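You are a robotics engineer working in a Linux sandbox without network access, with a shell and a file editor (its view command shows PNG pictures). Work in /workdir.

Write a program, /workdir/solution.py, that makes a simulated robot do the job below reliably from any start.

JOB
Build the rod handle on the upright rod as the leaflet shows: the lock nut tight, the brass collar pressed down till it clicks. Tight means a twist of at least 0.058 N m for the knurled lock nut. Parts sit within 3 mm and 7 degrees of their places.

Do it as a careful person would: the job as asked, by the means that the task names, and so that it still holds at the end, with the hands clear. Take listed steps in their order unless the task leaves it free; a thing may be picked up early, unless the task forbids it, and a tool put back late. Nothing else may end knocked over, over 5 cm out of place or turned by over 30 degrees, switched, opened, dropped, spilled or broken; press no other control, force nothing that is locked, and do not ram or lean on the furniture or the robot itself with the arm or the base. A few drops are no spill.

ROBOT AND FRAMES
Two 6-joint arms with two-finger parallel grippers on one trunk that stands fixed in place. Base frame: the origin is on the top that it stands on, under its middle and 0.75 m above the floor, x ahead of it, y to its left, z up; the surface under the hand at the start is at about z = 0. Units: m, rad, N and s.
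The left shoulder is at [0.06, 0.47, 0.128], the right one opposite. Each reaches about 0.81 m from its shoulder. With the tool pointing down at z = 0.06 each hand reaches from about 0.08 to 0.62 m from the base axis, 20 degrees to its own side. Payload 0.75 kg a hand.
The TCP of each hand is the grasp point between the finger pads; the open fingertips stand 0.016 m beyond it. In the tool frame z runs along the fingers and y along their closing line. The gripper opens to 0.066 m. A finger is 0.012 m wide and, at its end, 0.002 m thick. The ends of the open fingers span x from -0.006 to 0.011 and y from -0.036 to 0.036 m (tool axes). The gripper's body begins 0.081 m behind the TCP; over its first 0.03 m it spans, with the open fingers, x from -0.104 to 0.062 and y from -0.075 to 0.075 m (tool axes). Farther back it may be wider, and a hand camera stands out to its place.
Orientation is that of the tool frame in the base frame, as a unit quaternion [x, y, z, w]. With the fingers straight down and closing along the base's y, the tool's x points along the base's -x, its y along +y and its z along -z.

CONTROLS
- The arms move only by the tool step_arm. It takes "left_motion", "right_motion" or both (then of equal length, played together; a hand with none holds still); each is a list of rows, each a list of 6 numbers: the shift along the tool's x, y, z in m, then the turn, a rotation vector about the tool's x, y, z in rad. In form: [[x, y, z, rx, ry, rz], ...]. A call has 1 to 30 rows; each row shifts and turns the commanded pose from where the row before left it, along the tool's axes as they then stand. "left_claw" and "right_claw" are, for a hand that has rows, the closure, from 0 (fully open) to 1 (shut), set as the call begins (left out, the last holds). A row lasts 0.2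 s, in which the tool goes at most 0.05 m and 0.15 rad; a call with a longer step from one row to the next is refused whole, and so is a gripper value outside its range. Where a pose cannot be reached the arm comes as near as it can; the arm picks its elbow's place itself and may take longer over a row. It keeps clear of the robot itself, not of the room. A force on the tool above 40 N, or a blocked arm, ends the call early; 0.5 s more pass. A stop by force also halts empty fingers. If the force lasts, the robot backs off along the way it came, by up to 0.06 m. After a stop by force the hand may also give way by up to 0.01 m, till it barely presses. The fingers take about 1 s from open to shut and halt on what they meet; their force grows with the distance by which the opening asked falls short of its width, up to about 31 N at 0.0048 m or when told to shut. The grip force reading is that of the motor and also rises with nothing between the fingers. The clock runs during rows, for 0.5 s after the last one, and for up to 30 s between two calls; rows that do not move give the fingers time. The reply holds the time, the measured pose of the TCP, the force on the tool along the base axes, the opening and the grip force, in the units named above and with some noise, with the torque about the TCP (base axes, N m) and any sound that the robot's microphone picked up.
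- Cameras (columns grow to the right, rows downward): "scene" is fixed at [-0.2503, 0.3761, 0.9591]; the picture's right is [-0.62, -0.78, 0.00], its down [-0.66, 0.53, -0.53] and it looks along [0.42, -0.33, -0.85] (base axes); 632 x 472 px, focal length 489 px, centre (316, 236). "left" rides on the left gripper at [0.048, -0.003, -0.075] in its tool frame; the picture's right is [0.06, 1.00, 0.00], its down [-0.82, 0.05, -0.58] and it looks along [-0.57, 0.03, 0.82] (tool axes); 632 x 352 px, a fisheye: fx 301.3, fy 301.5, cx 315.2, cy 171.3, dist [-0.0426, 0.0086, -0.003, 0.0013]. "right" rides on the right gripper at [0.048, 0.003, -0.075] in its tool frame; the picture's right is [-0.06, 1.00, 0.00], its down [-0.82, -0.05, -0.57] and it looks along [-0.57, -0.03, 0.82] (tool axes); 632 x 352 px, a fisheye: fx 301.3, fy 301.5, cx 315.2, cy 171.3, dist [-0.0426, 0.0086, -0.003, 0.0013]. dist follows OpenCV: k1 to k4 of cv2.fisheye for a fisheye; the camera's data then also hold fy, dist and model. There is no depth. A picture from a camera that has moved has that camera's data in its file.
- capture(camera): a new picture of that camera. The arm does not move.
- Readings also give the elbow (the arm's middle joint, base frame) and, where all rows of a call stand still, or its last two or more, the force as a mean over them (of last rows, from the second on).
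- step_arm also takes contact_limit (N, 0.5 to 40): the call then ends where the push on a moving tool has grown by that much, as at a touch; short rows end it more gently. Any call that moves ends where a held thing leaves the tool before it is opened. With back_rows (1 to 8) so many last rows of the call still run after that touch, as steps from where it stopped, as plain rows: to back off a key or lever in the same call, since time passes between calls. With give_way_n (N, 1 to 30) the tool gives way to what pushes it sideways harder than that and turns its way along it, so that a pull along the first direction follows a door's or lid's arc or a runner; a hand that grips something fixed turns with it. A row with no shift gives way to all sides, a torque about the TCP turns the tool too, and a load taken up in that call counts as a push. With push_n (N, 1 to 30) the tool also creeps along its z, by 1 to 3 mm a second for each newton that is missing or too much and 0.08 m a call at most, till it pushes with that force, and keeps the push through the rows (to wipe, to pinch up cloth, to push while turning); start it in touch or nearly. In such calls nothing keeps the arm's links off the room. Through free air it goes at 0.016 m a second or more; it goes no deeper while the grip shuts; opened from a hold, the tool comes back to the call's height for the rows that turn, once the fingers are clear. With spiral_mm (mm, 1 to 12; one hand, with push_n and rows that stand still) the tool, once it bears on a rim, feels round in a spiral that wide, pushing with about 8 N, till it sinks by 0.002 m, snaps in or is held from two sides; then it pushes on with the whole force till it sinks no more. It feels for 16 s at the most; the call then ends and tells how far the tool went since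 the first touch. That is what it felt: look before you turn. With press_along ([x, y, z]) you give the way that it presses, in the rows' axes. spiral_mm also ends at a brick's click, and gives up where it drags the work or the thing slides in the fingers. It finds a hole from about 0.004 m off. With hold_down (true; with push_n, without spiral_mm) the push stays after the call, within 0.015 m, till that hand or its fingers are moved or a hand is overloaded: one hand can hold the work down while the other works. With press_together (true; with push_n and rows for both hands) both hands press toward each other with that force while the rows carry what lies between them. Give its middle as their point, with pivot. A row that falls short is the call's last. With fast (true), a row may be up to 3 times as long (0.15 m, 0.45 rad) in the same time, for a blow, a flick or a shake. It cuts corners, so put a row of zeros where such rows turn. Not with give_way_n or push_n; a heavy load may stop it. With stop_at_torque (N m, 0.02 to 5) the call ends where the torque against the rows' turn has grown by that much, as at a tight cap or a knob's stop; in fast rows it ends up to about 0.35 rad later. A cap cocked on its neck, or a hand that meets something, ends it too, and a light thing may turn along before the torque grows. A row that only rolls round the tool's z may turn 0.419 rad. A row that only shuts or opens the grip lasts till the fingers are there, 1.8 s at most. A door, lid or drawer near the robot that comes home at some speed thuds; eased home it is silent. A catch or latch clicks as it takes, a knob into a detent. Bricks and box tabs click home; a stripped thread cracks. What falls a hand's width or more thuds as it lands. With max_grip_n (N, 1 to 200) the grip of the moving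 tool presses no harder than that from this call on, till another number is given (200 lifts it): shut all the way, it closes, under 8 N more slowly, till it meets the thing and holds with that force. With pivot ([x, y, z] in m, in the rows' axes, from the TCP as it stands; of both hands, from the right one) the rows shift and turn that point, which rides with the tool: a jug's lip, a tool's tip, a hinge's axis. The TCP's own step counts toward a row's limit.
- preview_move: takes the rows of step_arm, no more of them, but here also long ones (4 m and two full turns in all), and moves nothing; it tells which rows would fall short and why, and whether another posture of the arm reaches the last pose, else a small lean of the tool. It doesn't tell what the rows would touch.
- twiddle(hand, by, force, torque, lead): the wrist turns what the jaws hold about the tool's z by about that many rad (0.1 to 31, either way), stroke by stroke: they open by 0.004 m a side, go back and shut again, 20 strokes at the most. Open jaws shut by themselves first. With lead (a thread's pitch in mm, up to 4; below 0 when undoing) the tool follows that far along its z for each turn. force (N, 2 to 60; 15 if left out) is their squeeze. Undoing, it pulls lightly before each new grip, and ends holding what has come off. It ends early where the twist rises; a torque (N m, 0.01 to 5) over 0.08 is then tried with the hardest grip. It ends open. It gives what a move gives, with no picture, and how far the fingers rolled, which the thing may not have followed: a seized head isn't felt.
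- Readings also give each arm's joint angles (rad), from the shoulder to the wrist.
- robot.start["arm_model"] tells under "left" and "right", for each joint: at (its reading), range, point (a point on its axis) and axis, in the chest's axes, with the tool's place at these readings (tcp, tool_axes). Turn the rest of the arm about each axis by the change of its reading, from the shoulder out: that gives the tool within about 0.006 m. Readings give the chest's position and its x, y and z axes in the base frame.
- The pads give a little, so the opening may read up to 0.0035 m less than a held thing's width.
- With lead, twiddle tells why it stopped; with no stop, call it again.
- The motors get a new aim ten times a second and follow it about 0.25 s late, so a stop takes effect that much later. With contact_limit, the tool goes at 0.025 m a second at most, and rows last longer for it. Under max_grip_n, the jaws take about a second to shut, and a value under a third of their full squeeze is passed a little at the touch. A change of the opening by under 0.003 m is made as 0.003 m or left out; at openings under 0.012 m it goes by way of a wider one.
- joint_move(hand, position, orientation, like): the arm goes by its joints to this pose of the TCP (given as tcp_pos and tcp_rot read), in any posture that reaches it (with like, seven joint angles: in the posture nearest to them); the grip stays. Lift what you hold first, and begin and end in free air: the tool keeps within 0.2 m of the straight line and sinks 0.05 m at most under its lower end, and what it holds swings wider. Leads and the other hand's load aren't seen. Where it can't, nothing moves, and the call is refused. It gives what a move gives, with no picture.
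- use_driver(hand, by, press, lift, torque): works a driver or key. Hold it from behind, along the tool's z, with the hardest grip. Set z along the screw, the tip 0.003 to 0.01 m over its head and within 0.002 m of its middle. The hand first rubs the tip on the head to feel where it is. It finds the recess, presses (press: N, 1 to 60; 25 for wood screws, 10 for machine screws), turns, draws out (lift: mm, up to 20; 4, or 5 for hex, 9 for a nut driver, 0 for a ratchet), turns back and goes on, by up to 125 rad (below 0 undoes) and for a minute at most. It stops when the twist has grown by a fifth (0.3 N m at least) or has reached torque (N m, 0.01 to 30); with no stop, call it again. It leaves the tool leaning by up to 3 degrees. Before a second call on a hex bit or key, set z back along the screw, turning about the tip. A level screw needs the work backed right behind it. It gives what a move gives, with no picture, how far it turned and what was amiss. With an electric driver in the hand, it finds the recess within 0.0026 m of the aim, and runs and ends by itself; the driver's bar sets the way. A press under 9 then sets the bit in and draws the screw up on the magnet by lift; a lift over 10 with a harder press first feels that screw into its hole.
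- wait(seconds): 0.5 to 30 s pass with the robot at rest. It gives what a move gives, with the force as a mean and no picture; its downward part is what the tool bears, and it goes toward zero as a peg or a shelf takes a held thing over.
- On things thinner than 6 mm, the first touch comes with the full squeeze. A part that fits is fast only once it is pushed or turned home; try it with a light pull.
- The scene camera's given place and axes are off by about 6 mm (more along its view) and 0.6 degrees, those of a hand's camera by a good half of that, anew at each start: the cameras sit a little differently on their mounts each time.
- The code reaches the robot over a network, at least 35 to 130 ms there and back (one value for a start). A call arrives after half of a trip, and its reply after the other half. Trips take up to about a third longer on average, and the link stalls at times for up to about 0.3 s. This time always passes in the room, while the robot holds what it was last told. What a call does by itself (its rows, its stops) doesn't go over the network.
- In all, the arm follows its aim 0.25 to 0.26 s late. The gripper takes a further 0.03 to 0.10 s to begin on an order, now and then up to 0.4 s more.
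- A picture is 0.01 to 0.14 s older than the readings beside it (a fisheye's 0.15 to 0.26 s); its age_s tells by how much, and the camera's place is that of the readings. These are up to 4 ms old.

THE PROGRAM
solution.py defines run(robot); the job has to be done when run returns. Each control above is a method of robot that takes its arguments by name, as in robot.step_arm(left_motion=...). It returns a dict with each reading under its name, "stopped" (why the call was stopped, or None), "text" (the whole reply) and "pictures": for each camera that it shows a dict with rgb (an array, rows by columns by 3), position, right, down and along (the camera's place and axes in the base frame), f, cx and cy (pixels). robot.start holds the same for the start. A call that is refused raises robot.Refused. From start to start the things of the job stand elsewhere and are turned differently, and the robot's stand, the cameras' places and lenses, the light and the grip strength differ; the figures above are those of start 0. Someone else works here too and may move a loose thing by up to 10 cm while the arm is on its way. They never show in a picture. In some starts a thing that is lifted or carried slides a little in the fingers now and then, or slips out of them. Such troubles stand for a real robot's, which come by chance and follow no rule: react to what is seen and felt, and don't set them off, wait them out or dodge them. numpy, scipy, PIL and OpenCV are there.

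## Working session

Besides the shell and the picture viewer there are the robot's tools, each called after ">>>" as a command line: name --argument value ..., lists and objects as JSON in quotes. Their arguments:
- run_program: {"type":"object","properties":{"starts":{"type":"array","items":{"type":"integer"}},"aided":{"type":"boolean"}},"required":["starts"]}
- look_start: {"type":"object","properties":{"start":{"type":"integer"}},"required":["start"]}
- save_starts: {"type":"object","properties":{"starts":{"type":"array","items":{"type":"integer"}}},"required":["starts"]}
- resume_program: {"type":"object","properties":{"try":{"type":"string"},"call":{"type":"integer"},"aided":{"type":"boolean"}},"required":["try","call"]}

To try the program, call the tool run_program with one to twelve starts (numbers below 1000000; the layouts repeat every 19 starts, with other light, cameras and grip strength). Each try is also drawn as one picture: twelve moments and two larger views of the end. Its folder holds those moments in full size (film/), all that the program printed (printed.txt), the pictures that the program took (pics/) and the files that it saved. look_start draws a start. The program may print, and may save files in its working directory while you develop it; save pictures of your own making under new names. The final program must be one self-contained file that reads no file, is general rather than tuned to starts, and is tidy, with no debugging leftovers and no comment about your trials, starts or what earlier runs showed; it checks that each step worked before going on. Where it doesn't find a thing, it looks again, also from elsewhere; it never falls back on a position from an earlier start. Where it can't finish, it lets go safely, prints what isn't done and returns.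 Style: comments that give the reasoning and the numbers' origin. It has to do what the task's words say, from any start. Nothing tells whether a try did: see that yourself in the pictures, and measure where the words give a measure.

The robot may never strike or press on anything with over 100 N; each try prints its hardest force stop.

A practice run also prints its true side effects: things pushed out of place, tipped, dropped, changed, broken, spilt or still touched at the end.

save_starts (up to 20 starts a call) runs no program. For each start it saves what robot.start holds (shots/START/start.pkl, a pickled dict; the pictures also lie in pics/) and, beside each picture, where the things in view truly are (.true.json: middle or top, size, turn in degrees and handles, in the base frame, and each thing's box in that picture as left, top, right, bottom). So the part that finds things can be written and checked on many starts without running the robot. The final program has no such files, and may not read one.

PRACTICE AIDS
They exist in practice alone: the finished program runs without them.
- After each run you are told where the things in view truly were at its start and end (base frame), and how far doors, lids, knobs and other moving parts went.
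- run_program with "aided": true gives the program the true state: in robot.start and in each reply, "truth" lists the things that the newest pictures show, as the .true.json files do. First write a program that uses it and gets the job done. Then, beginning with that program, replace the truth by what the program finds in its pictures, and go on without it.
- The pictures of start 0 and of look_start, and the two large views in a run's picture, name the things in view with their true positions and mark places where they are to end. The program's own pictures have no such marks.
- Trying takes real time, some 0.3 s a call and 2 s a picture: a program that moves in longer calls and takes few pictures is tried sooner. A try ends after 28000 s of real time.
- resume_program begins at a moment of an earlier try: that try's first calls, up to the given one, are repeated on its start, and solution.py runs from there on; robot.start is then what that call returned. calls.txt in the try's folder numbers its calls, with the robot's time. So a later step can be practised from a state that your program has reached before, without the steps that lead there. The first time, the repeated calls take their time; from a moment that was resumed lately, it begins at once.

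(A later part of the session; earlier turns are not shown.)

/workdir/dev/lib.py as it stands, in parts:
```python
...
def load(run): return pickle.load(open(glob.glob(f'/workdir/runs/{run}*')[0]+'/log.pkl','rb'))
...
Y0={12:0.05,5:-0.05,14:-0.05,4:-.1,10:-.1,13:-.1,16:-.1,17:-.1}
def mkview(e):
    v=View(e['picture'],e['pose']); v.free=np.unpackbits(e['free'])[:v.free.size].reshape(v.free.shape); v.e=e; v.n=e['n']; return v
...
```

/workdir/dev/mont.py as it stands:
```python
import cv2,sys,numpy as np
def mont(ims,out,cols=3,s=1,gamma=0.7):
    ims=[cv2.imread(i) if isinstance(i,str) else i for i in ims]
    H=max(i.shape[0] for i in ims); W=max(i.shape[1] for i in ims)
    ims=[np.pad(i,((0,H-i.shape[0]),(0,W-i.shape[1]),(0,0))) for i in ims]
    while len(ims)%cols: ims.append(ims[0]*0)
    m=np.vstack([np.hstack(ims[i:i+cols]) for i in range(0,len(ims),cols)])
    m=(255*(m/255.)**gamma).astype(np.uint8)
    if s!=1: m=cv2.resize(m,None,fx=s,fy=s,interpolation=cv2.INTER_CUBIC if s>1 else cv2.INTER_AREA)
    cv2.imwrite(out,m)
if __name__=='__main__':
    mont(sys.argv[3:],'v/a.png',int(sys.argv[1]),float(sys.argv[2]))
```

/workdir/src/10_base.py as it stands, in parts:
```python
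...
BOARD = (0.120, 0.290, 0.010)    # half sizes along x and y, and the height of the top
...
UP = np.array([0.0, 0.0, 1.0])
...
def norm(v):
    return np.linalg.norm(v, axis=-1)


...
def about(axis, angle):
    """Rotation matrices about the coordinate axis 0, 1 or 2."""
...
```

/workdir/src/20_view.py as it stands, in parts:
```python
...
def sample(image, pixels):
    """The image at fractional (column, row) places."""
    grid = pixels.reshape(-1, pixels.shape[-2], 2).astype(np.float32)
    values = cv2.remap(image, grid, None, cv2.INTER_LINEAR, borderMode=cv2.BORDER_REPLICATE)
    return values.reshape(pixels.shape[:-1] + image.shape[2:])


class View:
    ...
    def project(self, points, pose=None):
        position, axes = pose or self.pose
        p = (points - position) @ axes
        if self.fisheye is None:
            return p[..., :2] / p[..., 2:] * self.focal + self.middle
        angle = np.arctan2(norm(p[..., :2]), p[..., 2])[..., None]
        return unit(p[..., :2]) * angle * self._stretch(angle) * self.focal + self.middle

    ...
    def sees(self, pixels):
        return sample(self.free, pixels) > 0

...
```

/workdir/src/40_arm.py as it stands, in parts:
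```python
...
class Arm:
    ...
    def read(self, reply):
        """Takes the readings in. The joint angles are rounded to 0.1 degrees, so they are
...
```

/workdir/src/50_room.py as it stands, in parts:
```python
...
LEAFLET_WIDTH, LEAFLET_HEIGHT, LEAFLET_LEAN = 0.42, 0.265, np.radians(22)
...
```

```bash
cd /workdir && cat src/50_room.py src/60_job.py dev/lib.py dev/rec.py
```

```text
# ---------------------------------------------------------------------------------------------
# Keeping clear of things
# ---------------------------------------------------------------------------------------------

# The hand as balls (x, y, z, radius) in its own frame, from the task's extents and side views.
HAND_BALLS = np.array(
    [(0.052, 0, -0.079, 0.013), (0.03, 0, -0.088, 0.012)]  # camera and its stalk
    + [(x, y, -0.093, 0.02) for x in (-0.016, 0.016) for y in (-0.06, -0.03, 0, 0.03, 0.06)]
    + [(x, y, z, 0.016) for x, z in ((-0.09, -0.115), (-0.06, -0.13)) for y in (-0.015, 0.015)]
    + [(0, 0, -0.13, 0.036), (0, 0, -0.165, 0.036), (0, 0, -0.2, 0.042)])
# A finger likewise, with y counted outward from its gripping face.
FINGER_BALLS = np.array(
    [(x, 0.001, 0.0145, 0.0015) for x in (-0.001, 0.007)]
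    + [(x, 0.002, 0.005, 0.003) for x in (-0.001, 0.008)]
    + [(x, 0.003, -0.008, 0.005) for x in (-0.002, 0.010)]
    + [(x, 0.005, -0.025, 0.008) for x in (-0.003, 0.012)]
    + [(x, 0.008, -0.05, 0.013) for x in (-0.005, 0.018)] + [(0.003, 0.008, -0.07, 0.018)])
TRAVEL_GAP = 0.025  # a travelling hand strays up to 1.5 cm from its way


def to_upright(points, centre, radius, top):
    """Distance to a cylinder that stands on the table."""
    aside, above = norm(points[..., :2] - centre[:2]) - radius, points[..., 2] - top
    return np.where((aside > 0) & (above > 0), np.hypot(aside, above), np.maximum(aside, above))


def to_segment(points, a, b):
    t = np.clip(((points - a) * (b - a)).sum(-1) / ((b - a) ** 2).sum(-1), 0, 1)
    return norm(points - a - t[..., None] * (b - a))


class Room:
    """What is known to stand about, and ways round it."""

    def __init__(self, base):
        self.base = base
        self.loose = []          # parts that lie about
        self.top = FLANGE_TOP    # of what is on the rod
        # The middle of the leaflet's foot and the way that it leans back. Till it is found, it
        # is taken to stand right behind the board.
        self.leaflet = (np.array([BOARD[0] + 0.02, -0.2, 0]), np.array([1.0, 0, 0]))

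    def clearance(self, arm, q, opening, fingers=True, spare=None, rod=True):
        """The least gap between the arm in each posture and anything but the part `spare`."""
        position, axes = arm.hand(q)
        balls = [HAND_BALLS]
        if fingers:
            balls += [np.c_[finger_points(FINGER_BALLS[:, :3], opening, side), FINGER_BALLS[:, 3]]
                      for side in (-1, 1)]
        if fingers and arm.held:
            balls += [np.r_[arm.held.centre + arm.held.axis * 0.7 * h, r][None]
                      for h, r in arm.held.shape.profile]
        balls = np.vstack(balls)
        hand = position[:, None] + balls[:, :3] @ axes.transpose(0, 2, 1)
        elbow, wrist = (p[:, None] @ self.base[1].T + self.base[0] for p in arm.chain(q)[2:])
        points = np.concatenate([hand, wrist + (elbow - wrist) * np.c_[[0.15, 0.3, 0.5, 0.7]]], 1)
        gaps = [points[..., 2]]
        for plate in (BOARD, STAND):
            beyond = abs(points) - plate
            gaps.append(norm(np.maximum(beyond, 0)) + np.minimum(beyond.max(-1), 0))
        if rod:
            gaps += [to_upright(points, 0 * UP, ROD_RADIUS, ROD_TOP),
                     to_upright(points, 0 * UP, 0.016, self.top)]
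        # The trunk's foot and mast, then each arm's base plate and first link (scene pictures).
        gaps += [to_upright(points, self.base[0], r, top) for r, top in ((0.055, 0.11), (0.035, 2))]
        for side in (-1, 1):
            shoulder = self.base[0] + self.base[1] @ (SHOULDER * [1, side, 1])
            gaps += [to_upright(points, shoulder, r, top) for r, top in ((0.11, 0.015), (0.065, 0.17))]
        for part in self.loose:
            if part is not spare:
                local = (points - part.centre) @ frame_on(part.axis)
                gaps.append(to_upright(abs(local), 0 * UP, part.shape.radius, part.shape.height / 2))
        gaps.append(to_leaflet(points, self.leaflet))
        least = (np.min(gaps, axis=0) - np.r_[balls[:, 3], [0.04] * 4]).min(1)
        shoulder = self.base[0] + self.base[1] @ arm.shoulder
        return np.minimum(least, (to_segment(hand, shoulder, elbow) - balls[:, 3] - 0.035).min(1))

    def route(self, arm, goal):
        """Postures to pass on the way to the goal: the shortest free way over a few raised and
        some random ones, testing a leg only when it is needed."""
        nodes = [arm.joints, goal]
        for position, axes in (arm.hand(), arm.hand(goal)):
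            nodes += [arm.solve((position + UP * rise, axes)) for rise in (0.04, 0.08, 0.14, 0.22)]
        chance = np.random.default_rng(0)
        for t in chance.uniform(size=120):
            q = nodes[0] + t * (goal - nodes[0]) + chance.normal(size=6) * chance.uniform(0.1, 0.5)
            nodes.append(np.clip(q, JOINT_LOW, JOINT_HIGH))
        nodes = np.array([q for q in nodes if q is not None])
        gaps = self.clearance(arm, nodes, arm.opening)
        keep = (gaps > TRAVEL_GAP) & (arm.hand(nodes)[0][:, 2] < 0.42) | (np.arange(len(nodes)) < 2)
        nodes, gaps = nodes[keep], gaps[keep]
        lever = np.array([0.45, 0.45, 0.4, 0.2, 0.2, 0.1])  # m that the hand goes for a rad
        lengths = norm((nodes[:, None] - nodes) * lever) + 0.02
        while True:
            total, before = dijkstra(lengths, indices=0, return_predecessors=True)
            if np.isinf(total[1]):
                raise Trouble('there is no free way')
            path = [1]
            while path[0]:
                path.insert(0, before[path[0]])
            for a, b in zip(path, path[1:]):
                t = np.linspace(0, 1, int(lengths[a, b] / 0.008) + 2)
                gap = self.clearance(arm, nodes[a] + np.outer(t, nodes[b] - nodes[a]), arm.opening)
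                # Near a tight end of the way, the gap need only widen away from that end.
                needed = np.minimum(gaps[a] + 0.15 * t * lengths[a, b],
                                    gaps[b] + 0.15 * (1 - t) * lengths[a, b]) - 0.004
                if np.any(gap < np.minimum(needed, TRAVEL_GAP)):
                    lengths[a, b] = lengths[b, a] = 0
                    break
            else:
                return nodes[path]

    def travel(self, arm, goal, **options):
        """Takes the arm to the posture, round everything."""
        corners = self.route(arm, goal)
        way = []
        for a, b in zip(corners, corners[1:]):
            # A first small step takes up the joints' play before the leg begins.
            way += [a + (b - a) * 0.02, b]
        arm.follow(way, **options)


LEAFLET_WIDTH, LEAFLET_HEIGHT, LEAFLET_LEAN = 0.42, 0.265, np.radians(22)


def to_leaflet(points, leaflet):
    """Distance to the wedge that the standing leaflet fills."""
    foot, back = leaflet
    d = points - foot
    return np.max([d @ (UP * np.sin(LEAFLET_LEAN) - back * np.cos(LEAFLET_LEAN)),
                   abs(d @ np.cross(UP, back)) - LEAFLET_WIDTH / 2,
                   d[..., 2] - LEAFLET_HEIGHT], axis=0)



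# ---------------------------------------------------------------------------------------------
# The job
# ---------------------------------------------------------------------------------------------

PARKED = np.array([0.0, -0.5, 1.75, 0.0, 1.88, 0.0])  # high, ahead of the arm's own shoulder
OPEN_VIEW = np.radians(8)  # the fingers leave most free this far above the camera's axis


class Job:
    def __init__(self, robot):
        self.robot = robot
        nowhere = (np.zeros(3), np.eye(3))
        self.arms = [Arm(robot, name, nowhere) for name in ('left', 'right')]
        self.room = Room(nowhere)
        self.out = set()  # the arms that are not parked

    # Getting about ----------------------------------------------------------------------------

    def go(self, arm, posture, opening=None):
        """Travels with one arm, the other one out of the way."""
        for other in self.out - {arm}:
            self.room.travel(other, PARKED)
        self.out = {arm}
        self.room.travel(arm, posture, **({} if opening is None else arm.claw(opening)))

    def viewpoint(self, arm, target, distance, heading, slant=0.2):
        """A free posture from which the camera sees the target, near to the heading asked."""
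        for turn in (0, 0.3, -0.3, 0.6, -0.6, 1.0, -1.0, 1.5, -1.5):
            for more in (0, 0.25, -0.25):
                ray = leaning(heading + turn, slant + more)[:, 2]
                axes = leaning(heading + turn, slant + more + CAMERA_DIP - OPEN_VIEW)
                q = arm.solve((target - ray * distance - axes @ arm.camera_on_hand[0], axes))
                if q is not None and self.room.clearance(arm, q[None], FULL_OPENING)[0] > 0.035:
                    return q
        return None

    def look_at(self, arm, target, distance, heading, slant=0.2):
        q = self.viewpoint(arm, np.array(target, float), distance, heading, slant)
        if q is None:
            return []
        self.go(arm, q, FULL_OPENING)
        return [arm.look(self.room.top)]

    # Finding things ---------------------------------------------------------------------------

    def begin(self):
        """Clears the scene camera's view, finds the bench and calibrates both arms on it."""
        for arm in self.arms:
            arm.follow([arm.joints - [0, 0.3, 0.1, 0, 0, 0], PARKED], **arm.claw(FULL_OPENING))
        scene = self.robot.capture(camera='scene')['pictures']['scene']
        self.room.base = inverse(find_bench(scene))
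        views = []
        for arm in self.arms:
            arm.base = self.room.base
        for arm in self.arms:
            s = arm.side
            views += self.look_at(arm, (0, 0, 0), 0.42, -s * 1.9, 0.3)
            for x, y, heading in ((0.03, 0.07, 3.1), (0.03, 0.19, 3.2), (0.03, 0.31, 3.3),
                                  (0.15, 0.19, 2.2), (0.02, 0.17, 2.0), (-0.11, 0.19, 2.2)):
                views += self.look_at(arm, (x, s * y, 0), 0.29, -s * heading)
        return views


def run(robot):
    job = Job(robot)
    job.begin()
    job.go(job.arms[1], PARKED)
    robot.capture(camera='scene')
import pickle,sys,glob,os,json
exec(''.join(open(f).read() for f in sorted(glob.glob('/workdir/src/[1-5]*.py'))))
np.set_printoptions(suppress=True, linewidth=200, precision=4)
sys.path.insert(0,'/workdir/dev')
from mont import mont
class Fake:
    def __init__(s,start): s.start=start
def load(run): return pickle.load(open(glob.glob(f'/workdir/runs/{run}*')[0]+'/log.pkl','rb'))
def start(n): return pickle.load(open(f'/workdir/shots/{n}/start.pkl','rb'))
NAMES={s.name:k for k,s in SHAPES.items()}
Y0={12:0.05,5:-0.05,14:-0.05,4:-.1,10:-.1,13:-.1,16:-.1,17:-.1}
def mkview(e):
    v=View(e['picture'],e['pose']); v.free=np.unpackbits(e['free'])[:v.free.size].reshape(v.free.shape); v.e=e; v.n=e['n']; return v
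def true_parts(truth,y0):
    out=[]
    for t in truth:
        if t['name'] in NAMES:
            c=np.array(t['centre'])-[0.183,y0,0]; tl=np.radians(t['tilt']); d=np.array([np.sign(c[0]),0,0]) if abs(c[0])-0.12>abs(c[1])-0.29 else np.array([0,np.sign(c[1]),0])
            p=Part(NAMES[t['name']],c,UP*np.cos(tl)+d*np.sin(tl)); p.t=t; out.append(p)
    return out
def crop(view,parts,centre,half,size=300,col=(0,255,0),gamma=1):
    c=view.project(centre[None])[0]; s=size/(2*half*view.scale_at(centre))
    M=np.array([[s,0,size/2-s*c[0]],[0,s,size/2-s*c[1]]])
    im=cv2.warpAffine(np.asarray(view.e['picture']['rgb'])[...,::-1].astype(np.uint8),M,(size,size),flags=cv2.INTER_CUBIC)
    for p in parts:
        F=frame_on(p.axis); P,_=turned_edges(p.shape.profile,p.shape.bore,(view.pose[0]-p.centre)@F,2*half/size*9)
        for x in view.project(p.centre+P@F.T): cv2.circle(im,tuple(np.round((M@np.r_[x,1])*8).astype(int).tolist()),6,col,-1,cv2.LINE_AA,3)
    return im

# ---- development only ----
import pickle, time, traceback, zlib
np.set_printoptions(suppress=True, linewidth=200, precision=4)
LOG = []
T0 = time.time()
class Rec:
    def __init__(s, robot):
        s._r = robot; s.start = robot.start; s.Refused = robot.Refused; s.truth = robot.start.get('truth'); s.n = 0; s.t = 0
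    def __getattr__(s, name):
        def call(**kw):
            r = getattr(s._r, name)(**kw); s.n += 1; s.t = r.get('time', s.t)
            if name == 'capture' and r.get('truth'): s.truth = r['truth']
            LOG.append(dict(call=name, kw=kw, n=s.n, r={k: v for k, v in r.items() if k != 'pictures'}))
            ex = [l for l in r['text'].split('\n') if not l.startswith(('left_', 'right_', 'time', 'chest', 'right joints', 'left joints', 'taken'))]
            if ex: dbg('   >>', name, ex)
            return r
        return call
DBG = open('debug.txt', 'w')
REC = None
def dbg(*a):
    print(f'[{REC.n} {REC.t:.0f}s {time.time()-T0:.0f}r]', *a, file=DBG, flush=True)
_look = Arm.look
_snap = Arm.snap
def snap(self):
    self._pic = _snap(self); self._before = self.camera_model(self.joints, self.errors); return self._pic
Arm.snap = snap
def look(self, bare_from):
    v = _look(self, bare_from); picture, before = self._pic, self._before
    v.n = REC.n
    LOG.append(dict(call='view', n=REC.n, arm=self.name, picture=picture, pose=v.pose, before=before, free=np.packbits(v.free), truth=REC.truth, held=self.held and (self.held.kind, self.held.centre, self.held.axis),
                    hand=self.hand(), joints=self.joints, opening=self.opening, top=bare_from, base=self.base, coh=self.camera_on_hand, matches=v.matches))
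    dbg('   look', self.name, 'matches', v.matches, 'corr', ((v.pose[0] - before[0]) * 1e3).round(1), np.degrees(rotation_vector(v.pose[1] @ before[1].T)).round(2))
    return v
Arm.look = look
_run = run
def run(robot):
    global REC
    REC = Rec(robot)
    try: _run(REC)
    finally: pickle.dump(LOG, open('log.pkl', 'wb'))
```

```bash
cd /workdir && cat dev/e3.py dev/e4.py dev/mont.py
```

```text
NAMES={s.name:k for k,s in SHAPES.items()}
def true_parts(truth,y0):
    return [(Part(NAMES[t['name']],np.array(t['centre'])-[0.183,y0,0],UP.copy()),t) for t in truth if t['name'] in NAMES]
def view_pose(arm,eye,heading,lean):
    axes=leaning(heading,lean); return (np.array(eye)-axes@arm.camera_on_hand[0],axes)
def run(robot):
    y0=0; D=np.radians
    base=inverse(find_bench(robot.start['pictures']['scene'])); dbg(base)
    room=Room(base); arms=[Arm(robot,n,base) for n in('left','right')]
    room.loose=[p for p,t in true_parts(robot.truth,y0)]; room.leaflet=(np.array([0.19,-0.27,0]),np.array([1.,0,0]))
    for a in arms:
        p,R=a.hand(); a.park=a.solve((np.array([0.08,a.side*0.47,0.3]),leaning(np.pi,0)))
        room.travel(a,a.park)
    for a in arms:
        for k,(eye,hd,ln) in enumerate([((0.02,0.06,0.40),110,42),((0.02,0.1,0.38),180,35),((0.02,0.26,0.3),190,35),((0.04,0.15,0.25),150,35),((0.0,0.2,0.2),100,50)]):
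            room.travel(a,a.solve(view_pose(a,np.array(eye)*[1,a.side,1],-a.side*D(hd),D(ln))))
            pic=a.snap()
            if k==0:
                a.camera_on_hand=locate_on_hand([View(p,a.mount) for p in(pic,robot.start['pictures'][a.name])],a.opening); dbg('coh',a.camera_on_hand[0])
            a.look(room.top,[0.015,0.008,0.005,0.003,0.003][k],pic)
        dbg((a.errors*1e3).round(1))
        room.travel(a,a.park)
    last=None
    for kind in ORDER[:9]:
        part=[p for p in room.loose if p.kind==kind][0]
        a=arms[0] if part.centre[1]>0 else arms[1]
        if last is not None and last is not a: room.travel(last,last.park)
        last=a; op=2*part.shape.radius+0.02; best=None
        for hd in D(np.arange(0,360,10)):
            R=leaning(hd,D(45)); f=np.array([np.cos(hd),np.sin(hd),0])
            low=part.foot+UP*(0.045 if kind=='seat' else 0.002)+f*0.003
            g=(low-R@np.array(FINGER_TIP_LOW),R); hov=(g[0]+UP*0.045,R)
            way=a.line(hov,g,0.015)
            if way is None or a.solve(hov) is None: continue
            c=room.clearance(a,way,op,spare=part).min(); c2=room.clearance(a,way,op,False,spare=part).min()
            sc=min(c,0.002)*5+min(c2,0.01)-0.002*abs(way[0][3:]-[0.6,1.1,2.1]).sum()
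            if best is None or sc>best[0]: best=(sc,g,hov,c,c2,hd)
        sc,g,hov,c,c2,hd=best; dbg('PICK',kind,part.centre,a.name,np.degrees(hd),c,c2)
        room.travel(a,a.solve(hov),**{a.name+'_claw':1-op/0.066}); dbg('err',(a.hand()[0]-hov[0])*1e3)
        a.look(room.top)
        mid=(g[0]+UP*0.015,g[1]); a.glide(mid); dbg('err',(a.hand()[0]-mid[0])*1e3); a.look(room.top)
        dbg(a.settle(mid,0*UP,np.array([1.5,1.5,3])/1e3))
        a.glide(g,0.005); dbg('err',(a.hand()[0]-g[0])*1e3); dbg(a.settle(g,0*UP,np.array([1.,1.,1])/1e3),(a.hand()[0]-g[0])*1e3)
        a.grip(0); dbg('open',a.opening,a.reply[a.name+'_gripper_force'],(a.hand()[0]-g[0])*1e3)
        a.held=part.moved(inverse(a.hand())); a.held.centre[1]=0; room.loose.remove(part)
        a.glide(hov); a.look(room.top)
        def rep(tag):
            e=a.held.moved(a.hand()); tp=[x for x in true_parts(robot.truth,y0) if x[0].kind==kind]
            if tp:
                p,t=min(tp,key=lambda x:norm(x[0].centre-e.centre)); dbg(tag,'est',e.centre,'true',p.centre,t['tilt'],'F',a.reply[a.name+'_ft_force'])
        rep('lifted')
        R=leaning(-a.side*D(110),D(45)); R=swing(R@a.held.axis,UP)@R; f=unit(R[:,2]*[1,1,0])
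        at=lambda z,back=0:(UP*z-f*back-R@a.held.foot,R)
        room.travel(a,a.solve(at(ROD_TOP+0.02,0.035))); a.look(room.top); rep('near')
        a.glide(at(ROD_TOP+0.008,0.026)); a.look(room.top); rep('near2')
        a.glide(at(ROD_TOP+0.006),0.008); dbg('foot',a.held.moved(a.hand()).foot)
        dbg(a.settle(at(ROD_TOP+0.003),a.held.foot,np.array([.5,.5,1.5])/1e3),a.held.moved(a.hand()).foot); a.look(room.top); rep('over')
        a.glide(at(ROD_TOP-0.012),0.003); dbg('foot',a.held.moved(a.hand()).foot); a.look(room.top); rep('in')
        n=len(ORDER)-len(room.loose)
        z=ROD_TOP-0.06 if n<=2 else room.top+0.003
        a.glide(at(z),0.01); dbg('foot',a.held.moved(a.hand()).foot); a.look(room.top); rep('down')
        if kind in('hood','nut'):
            dbg(a.settle(at(room.top+0.003),a.held.foot,np.array([.4,.4,1.5])/1e3),a.held.moved(a.hand()).foot)
            a.glide(at(room.top-0.008),0.003); dbg('foot',a.held.moved(a.hand()).foot); a.look(room.top); rep('on seat')
        a.grip(op); held=a.held; a.held=None
        p,R=a.hand(); a.glide((p-f*0.04+UP*0.02,R)); a.look(room.top)
        robot.capture(camera='scene')
        dbg('STACK',[(p.kind,p.centre,t['tilt'],t['foot_top_z']) for p,t in true_parts(robot.truth,y0) if norm(p.centre[:2])<0.02][-2:])
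        if kind not in('hood','nut'): room.top+=part.shape.height
NAMES={s.name:k for k,s in SHAPES.items()}
def run(robot):
    D=np.radians; robot.start=robot.wait(seconds=0.5)
    base=STATE['left']['base']; room=Room(base); room.top=0.178; room.leaflet=(np.array([0.19,-0.27,0]),np.array([1.,0,0]))
    l,a=[Arm(robot,n,base) for n in('left','right')]
    for x in(l,a): x.__dict__.update(STATE[x.name])
    def stack():
        robot.capture(camera='left')
        dbg('STACK',[(NAMES[t['name']],t['centre'],t['yaw'],t['tilt'],t['foot_top_z']) for t in robot.truth if t['name'] in NAMES and t['centre'][2]>0.11])
    R=leaning(D(290),0); f=np.array([np.cos(D(290)),np.sin(D(290)),0])
    g=(UP*0.185,R)
    room.travel(a,a.solve((g[0]+UP*0.025+f*0.04,R)),right_claw=0.25); a.look(room.top)
    a.glide((g[0]+UP*0.025,R),0.008)
    a.glide(g,0.008); a.look(room.top); dbg(a.settle(g,UP*0.012,np.array([.6,.6,1])/1e3),a.hand(),a.joints)
    R2=leaning(D(-110),D(80)); h=(UP*0.133-R2@np.array([0.003,0,0.006]),R2)
    room.travel(l,l.solve((h[0]-R2[:,2]*0.05,R2)),left_claw=0.25); l.look(room.top); l.glide(h,0.008); l.look(room.top); dbg(l.settle(h,UP*0.006,np.array([.6,.6,1.5])/1e3),l.joints); l.grip(0); dbg(l.opening); stack()
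    robot.capture(camera='scene')
    def show(): dbg('   z',a.hand()[0],'q5',a.joints[5],'lag',((a.aim-a.joints)*1e3).round(0),'op',a.opening,a.reply['right_gripper_force'],a.reply['right_ft_force'],a.reply['right_ft_torque'],a.reply['left_ft_torque'])
    def roll(by,per=0.4,**o):
        n=int(np.ceil(abs(by)/per)); a.read(robot.step_arm(right_motion=[[0,0,0,0,0,by/n]]*n,**o)); a.aim=a.aim+np.eye(6)[5]*by
    for k in range(12):
        a.grip(0,max_grip_n=10); q=a.joints[5]
        roll(3.0,0.2,stop_at_torque=0.07); show(); stack()
        if a.reply['stopped']: break
        a.grip(0.038); roll(-3.0)
    dbg('turned',a.joints[5]-q)
    for i in range(3): a.read(robot.wait(seconds=1)); show()
    dbg(a.reply['text'])
    a.restart()
    for i in range(14):
        roll(0.08); show()
    stack()
    a.grip(0,max_grip_n=200)
    for i in range(8):
        roll(0.1); show()
    stack()
import cv2,sys,numpy as np
def mont(ims,out,cols=3,s=1,gamma=0.7):
    ims=[cv2.imread(i) if isinstance(i,str) else i for i in ims]
    H=max(i.shape[0] for i in ims); W=max(i.shape[1] for i in ims)
    ims=[np.pad(i,((0,H-i.shape[0]),(0,W-i.shape[1]),(0,0))) for i in ims]
    while len(ims)%cols: ims.append(ims[0]*0)
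    m=np.vstack([np.hstack(ims[i:i+cols]) for i in range(0,len(ims),cols)])
    m=(255*(m/255.)**gamma).astype(np.uint8)
    if s!=1: m=cv2.resize(m,None,fx=s,fy=s,interpolation=cv2.INTER_CUBIC if s>1 else cv2.INTER_AREA)
    cv2.imwrite(out,m)
if __name__=='__main__':
    mont(sys.argv[3:],'v/a.png',int(sys.argv[1]),float(sys.argv[2]))
```

```bash
cd /workdir && cat > dev/b1.py <<'E'
exec(open('/workdir/dev/lib.py').read())
L=load('015_start19')
V=[e for e in L if e['call']=='view']
print(V[0].keys())
for t in V[0]['truth']: print(t)
ims=[np.asarray(e['picture']['rgb'])[...,::-1] for e in V]
rows=[np.hstack(ims[i:i+3]+[np.zeros_like(ims[0])]*(3-len(ims[i:i+3]))) for i in range(0,len(ims),3)]
cv2.imwrite('v/b1.png',np.vstack(rows))
E
python3 dev/b1.py | cut -c1-260
```

```text
dict_keys(['call', 'n', 'arm', 'picture', 'pose', 'before', 'free', 'truth', 'held', 'hand', 'joints', 'opening', 'top', 'base', 'coh', 'matches'])
{'name': 'rubber butt ring', 'centre': [0.204, 0.209, 0.016], 'size': [0.032, 0.03, 0.012], 'yaw': -93.0, 'tilt': 0, 'foot_top_z': [0.01, 0.022]}
{'name': 'pale cork ring', 'centre': [0.196, 0.264, 0.016], 'size': [0.03, 0.029, 0.013], 'yaw': -17.0, 'tilt': 0, 'foot_top_z': [0.01, 0.023]}
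{'name': 'pale cork ring', 'centre': [0.265, 0.243, 0.016], 'size': [0.03, 0.029, 0.013], 'yaw': -12.0, 'tilt': 0, 'foot_top_z': [0.01, 0.023]}
{'name': 'dark cork ring', 'centre': [0.077, 0.219, 0.016], 'size': [0.03, 0.029, 0.013], 'yaw': 7.0, 'tilt': 0, 'foot_top_z': [0.01, 0.023]}
{'name': 'pale cork ring', 'centre': [0.308, -0.031, 0.014], 'size': [0.03, 0.029, 0.013], 'yaw': -124.0, 'tilt': 39, 'foot_top_z': [-0.004, 0.032]}
{'name': 'dark cork ring', 'centre': [0.023, 0.284, 0.006], 'size': [0.03, 0.029, 0.013], 'yaw': 138.0, 'tilt': 0, 'foot_top_z': [0.0, 0.013]}
{'name': 'reel seat', 'centre': [0.334, -0.203, 0.021], 'size': [0.027, 0.026, 0.066], 'yaw': -90.0, 'tilt': 74, 'foot_top_z': [0.0, 0.043]}
{'name': 'sliding hood', 'centre': [0.116, -0.209, 0.017], 'size': [0.027, 0.027, 0.014], 'yaw': 39.0, 'tilt': 0, 'foot_top_z': [0.01, 0.024]}
{'name': 'dark cork ring', 'centre': [0.281, 0.124, 0.016], 'size': [0.03, 0.029, 0.013], 'yaw': 39.0, 'tilt': 0, 'foot_top_z': [0.01, 0.023]}
{'name': 'pale cork ring', 'centre': [0.019, 0.198, 0.006], 'size': [0.03, 0.029, 0.013], 'yaw': -40.0, 'tilt': 0, 'foot_top_z': [0.0, 0.013]}
{'name': 'cork nose cone', 'centre': [0.311, -0.093, 0.016], 'size': [0.03, 0.029, 0.02], 'yaw': 156.0, 'tilt': 34, 'foot_top_z': [-0.003, 0.035]}
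{'name': 'knurled lock nut', 'centre': [0.057, -0.151, 0.012], 'size': [0.028, 0.028, 0.011], 'yaw': 176.0, 'tilt': 34, 'foot_top_z': [0.0, 0.025]}
{'name': 'brass collar', 'centre': [0.035, -0.202, 0.005], 'size': [0.018, 0.017, 0.009], 'yaw': 33.0, 'tilt': 0, 'foot_top_z': [0.0, 0.009]}
{'name': 'rod stand', 'centre': [0.183, 0.0, 0.125], 'size': [0.14, 0.11, 0.229], 'yaw': -90.0, 'tilt': 0, 'foot_top_z': [0.01, 0.239]}
{'name': 'rod work board', 'centre': [0.183, 0.0, 0.008], 'size': [0.58, 0.24, 0.015], 'yaw': -90.0, 'tilt': 0, 'foot_top_z': [0.0, 0.015]}
{'name': 'leaflet', 'centre': [0.461, -0.266, 0.133], 'size': [0.42, 0.193, 0.265], 'yaw': -86.0, 'tilt': 0, 'foot_top_z': [0.0, 0.265]}
```

View /workdir/v/b1.png

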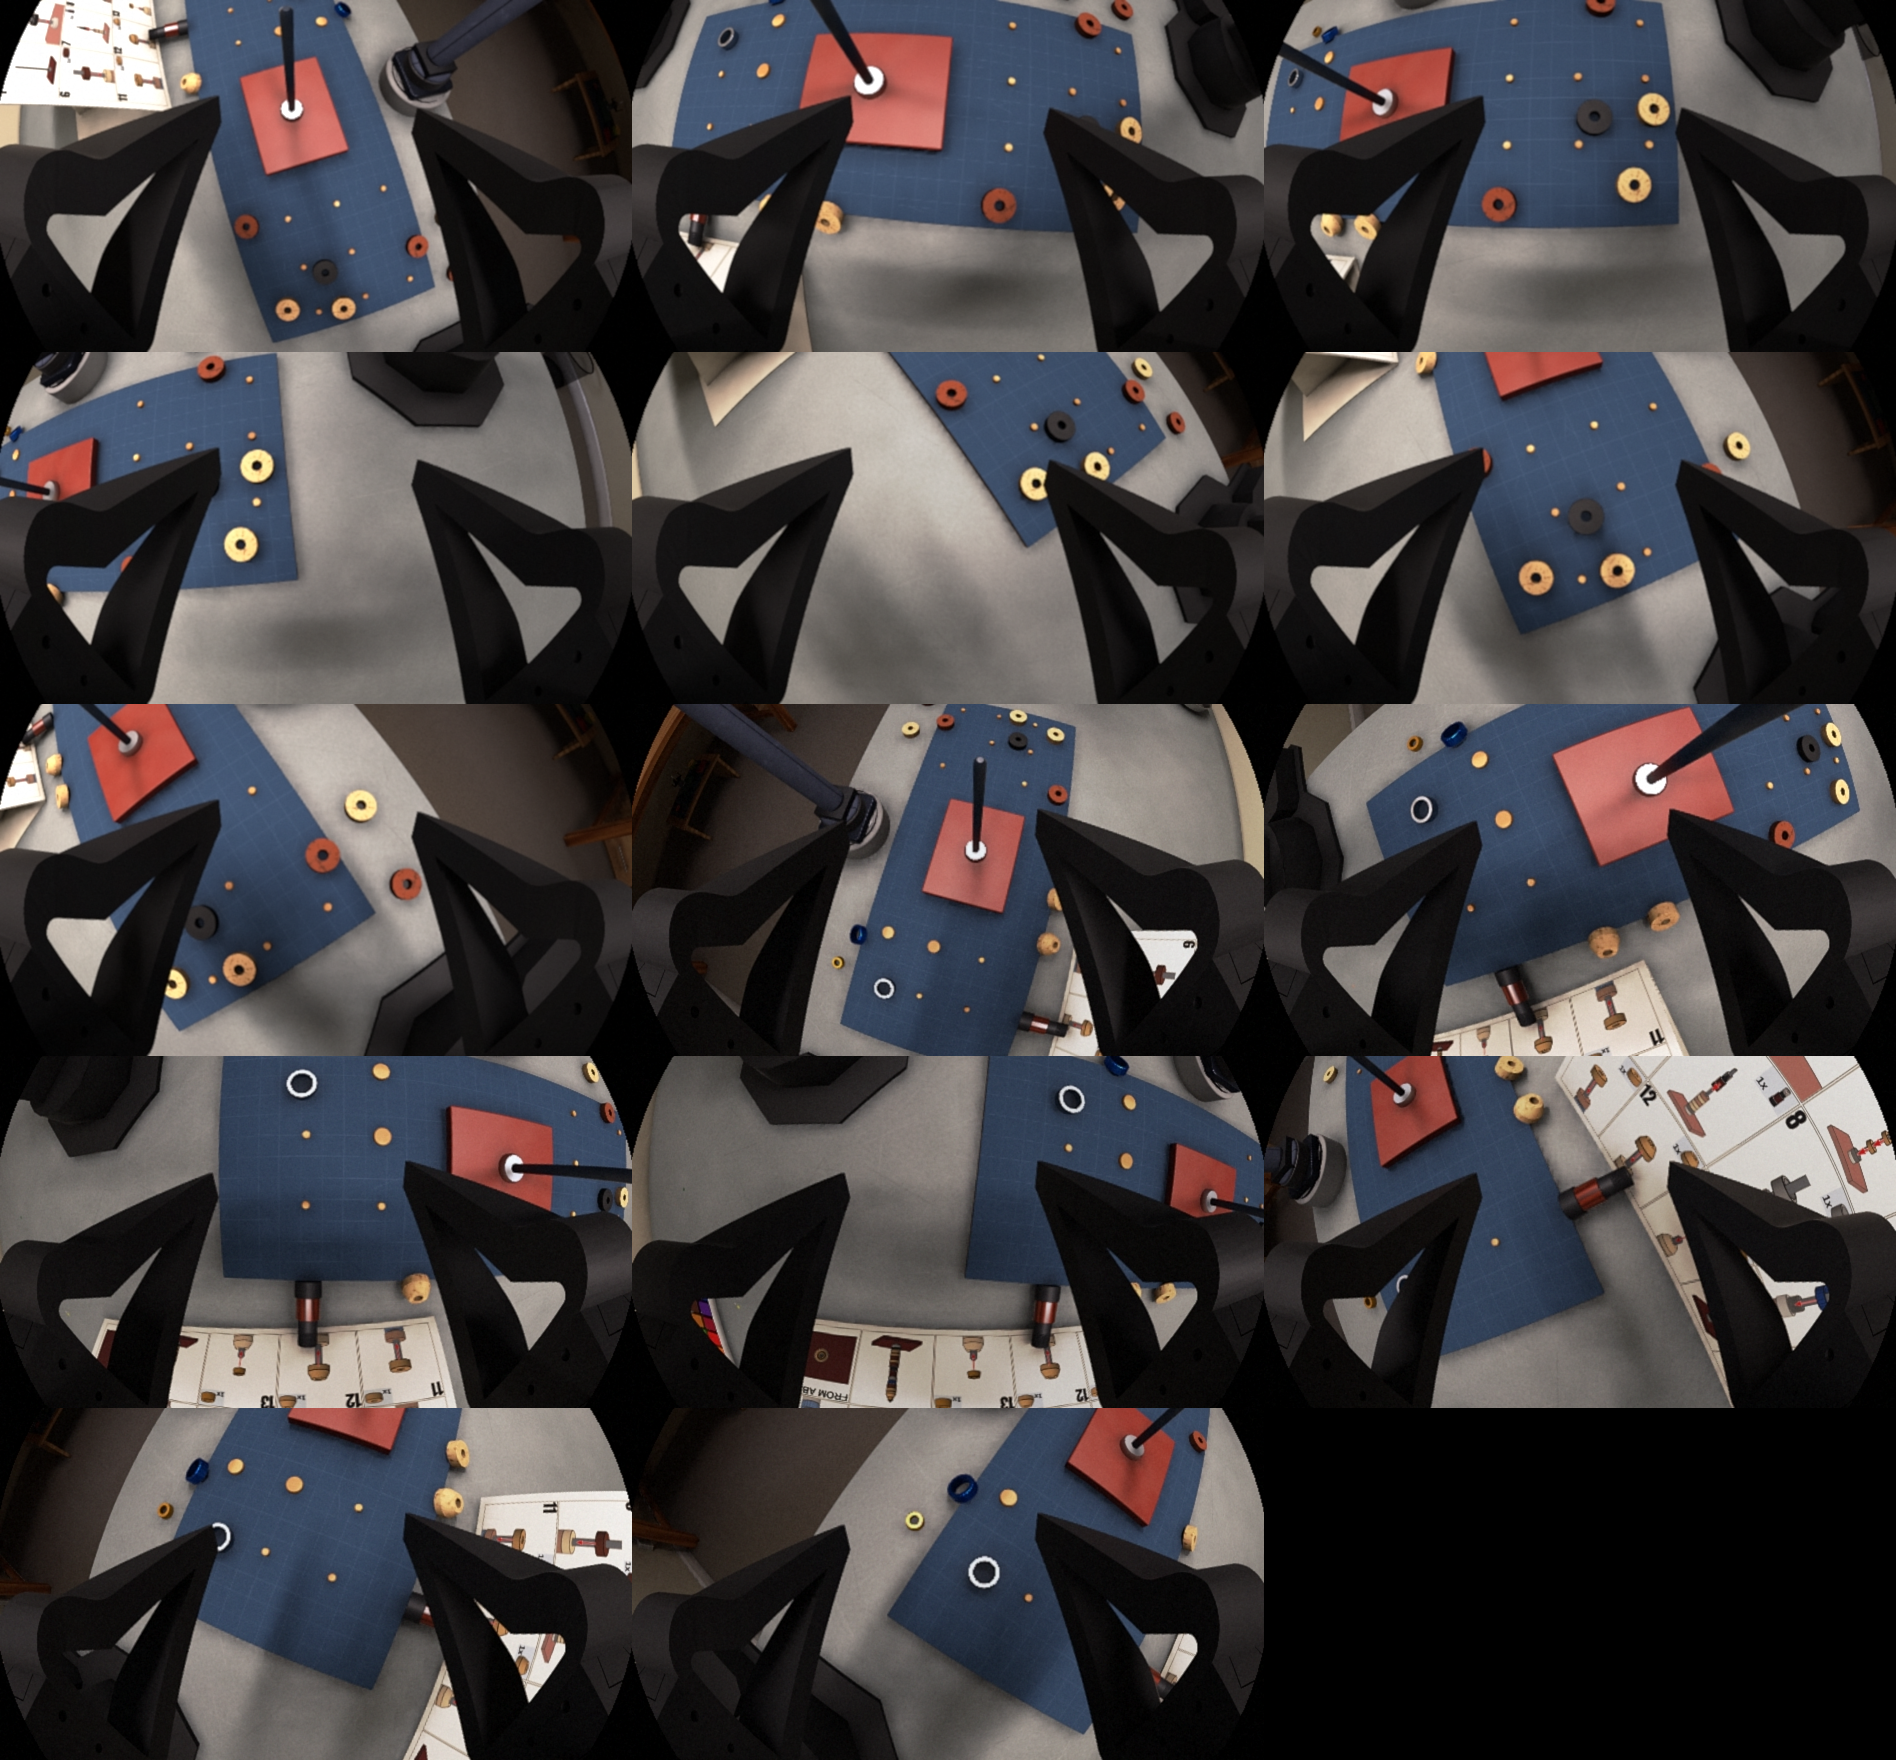

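```bash
cd /workdir && cat >> dev/lib.py <<'E'
RUNS15=[19,20,23,24,27,29,31,32,33,34,35,36]
def survey(n,run='015'):
    L=load(f'{run}_start{n}'); V=[mkview(e) for e in L if e['call']=='view']
    tr={}
    for v in V:
        for t in v.e['truth'] or []: tr.setdefault((t['name'],round(t['centre'][0]/0.004),round(t['centre'][1]/0.004)),t)
    T=[]
    for t in tr.values():
        if not any(u['name']==t['name'] and norm(np.subtract(u['centre'],t['centre']))<0.008 for u in T): T.append(t)
    return V,T,Y0.get(n%19,0)
def true_leaflet(T,y0):
    t=[t for t in T if t['name']=='leaflet'][0]; a=np.radians(t['yaw']+90); b=np.array([np.cos(a),np.sin(a),0])
    return np.array(t['centre'])*[1,1,0]-[0.183,y0,0]-0.097*b,b
E
cat > dev/b2.py <<'E'
exec(open('/workdir/dev/lib.py').read())
import time
def brighter(views,inside,outside):
    total=count=0
    for view in views:
        a,b=view.project(inside),view.project(outside)
        seen=view.sees(a)&view.sees(b)
        grey=view.log.mean(2)
        total=total+(np.clip(sample(grey,a)-sample(grey,b),-0.25,0.25)*seen).sum(-1); count=count+seen.sum(-1)
    return total/(count+20)
def find_leaflet(views):
    turn,x=np.meshgrid(np.radians(np.arange(-24,24.1,0.5)),np.arange(0.13,0.36,0.001))
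    axes=about(2,turn.ravel()); back,along=axes[:,None,:,0],axes[:,None,:,1]
    foot=np.c_[x.ravel(),0*x.ravel()-0.2,0*x.ravel()][:,None]
    line=foot+along*np.linspace(-0.15,0.1,16)[:,None]
    s=brighter(views,line+0.002*back,line-0.002*back)*(line[...,0].min(1)>BOARD[0]+0.008)
    i=s.argmax(); foot,back,along=foot[i,0],back[i,0],along[i,0]
    feet=foot+along*np.arange(-0.2,0.2,0.001)[:,None]
    side=feet[:,None]+along*LEAFLET_WIDTH/2+(UP+back*np.tan(LEAFLET_LEAN))*np.linspace(0.005,0.12,16)[:,None]
    s2=brighter(views,side-0.003*along,side+0.003*along)
    return feet[s2.argmax()],back,s.max(),s2.max()
for n in RUNS15:
    V,T,y0=survey(n); f,b=true_leaflet(T,y0); t=time.time()
    F,B,s,s2=find_leaflet(V)
    print(n,f,np.degrees(np.arctan2(b[1],b[0])),'err',((F-f)@b*1e3).round(1),((F-f)@np.cross(UP,b)*1e3).round(1),np.degrees(np.cross(b,B)[2]).round(1),s.round(3),s2.round(3),round(time.time()-t,1))
for n in range(19):
    T=json.load(open(glob.glob(f'shots/{n}/**/*scene*.true.json',recursive=True)[0]))
    if isinstance(T,dict): T=T.get('things',T)
    try: f,b=true_leaflet(T,Y0.get(n,0)); print(n,f,np.degrees(np.arctan2(b[1],b[0])).round())
    except Exception as e: print(n,e)
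E
python3 dev/b2.py
```

```text
19 [ 0.1812 -0.2728  0.    ] 4.0 err 2.5 0.8 0.5 0.184 0.128 1.1
20 [ 0.1911 -0.2871  0.    ] 3.0000000000000004 err 3.2 0.1 0.5 0.2 0.125 1.0
23 [ 0.15   -0.2507  0.    ] 1.0 err 3.3 -1.3 0.5 0.199 0.124 1.0
24 [ 0.2317 -0.2442  0.    ] -7.0 err 4.8 0.1 0.0 0.198 0.132 1.0
27 [ 0.2295 -0.2362  0.    ] -10.0 err 5.7 1.8 -0.5 0.196 0.121 1.2
29 [ 0.2408 -0.2375  0.    ] -11.0 err 5.8 1.3 0.0 0.203 0.11 1.3
31 [ 0.2291 -0.2419  0.    ] -3.0000000000000004 err 3.3 2.2 -0.5 0.188 0.135 1.3
32 [ 0.1771 -0.2329  0.    ] -3.0000000000000004 err 3.9 2.2 -0.5 0.205 0.131 1.3
33 [ 0.1894 -0.2265  0.    ] -5.0 err 4.3 -1.0 0.0 0.206 0.15 1.3
34 [ 0.1929 -0.2465  0.    ] 8.0 err 3.9 1.5 0.5 0.157 0.095 1.0
35 [ 0.2311 -0.2591  0.    ] 3.0000000000000004 err 4.5 0.9 -0.5 0.205 0.151 1.0
36 [ 0.2277 -0.2622  0.    ] -7.0 err 5.2 0.2 0.5 0.2 0.149 1.0
0 [ 0.1812 -0.2728  0.    ] 4.0
1 [ 0.1911 -0.2871  0.    ] 3.0
2 [ 0.2034 -0.2735  0.    ] 5.0
3 [ 0.2045 -0.3098  0.    ] 10.0
4 [ 0.15   -0.2507  0.    ] 1.0
5 [ 0.2317 -0.2442  0.    ] -7.0
6 [ 0.2248 -0.2585  0.    ] 11.0
7 [ 0.2183 -0.2901  0.    ] 15.0
8 [ 0.2295 -0.2352  0.    ] -10.0
9 [ 0.1982 -0.2682  0.    ] -4.0
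10 [ 0.2408 -0.2375  0.    ] -11.0
11 [ 0.2191 -0.2596  0.    ] -2.0
12 list index out of range
13 [ 0.1771 -0.2329  0.    ] -3.0
14 [ 0.1894 -0.2265  0.    ] -5.0
15 [ 0.1929 -0.2465  0.    ] 8.0
16 [ 0.2311 -0.2591  0.    ] 3.0
17 [ 0.2277 -0.2622  0.    ] -7.0
18 [ 0.2352 -0.2842  0.    ] 9.0
```

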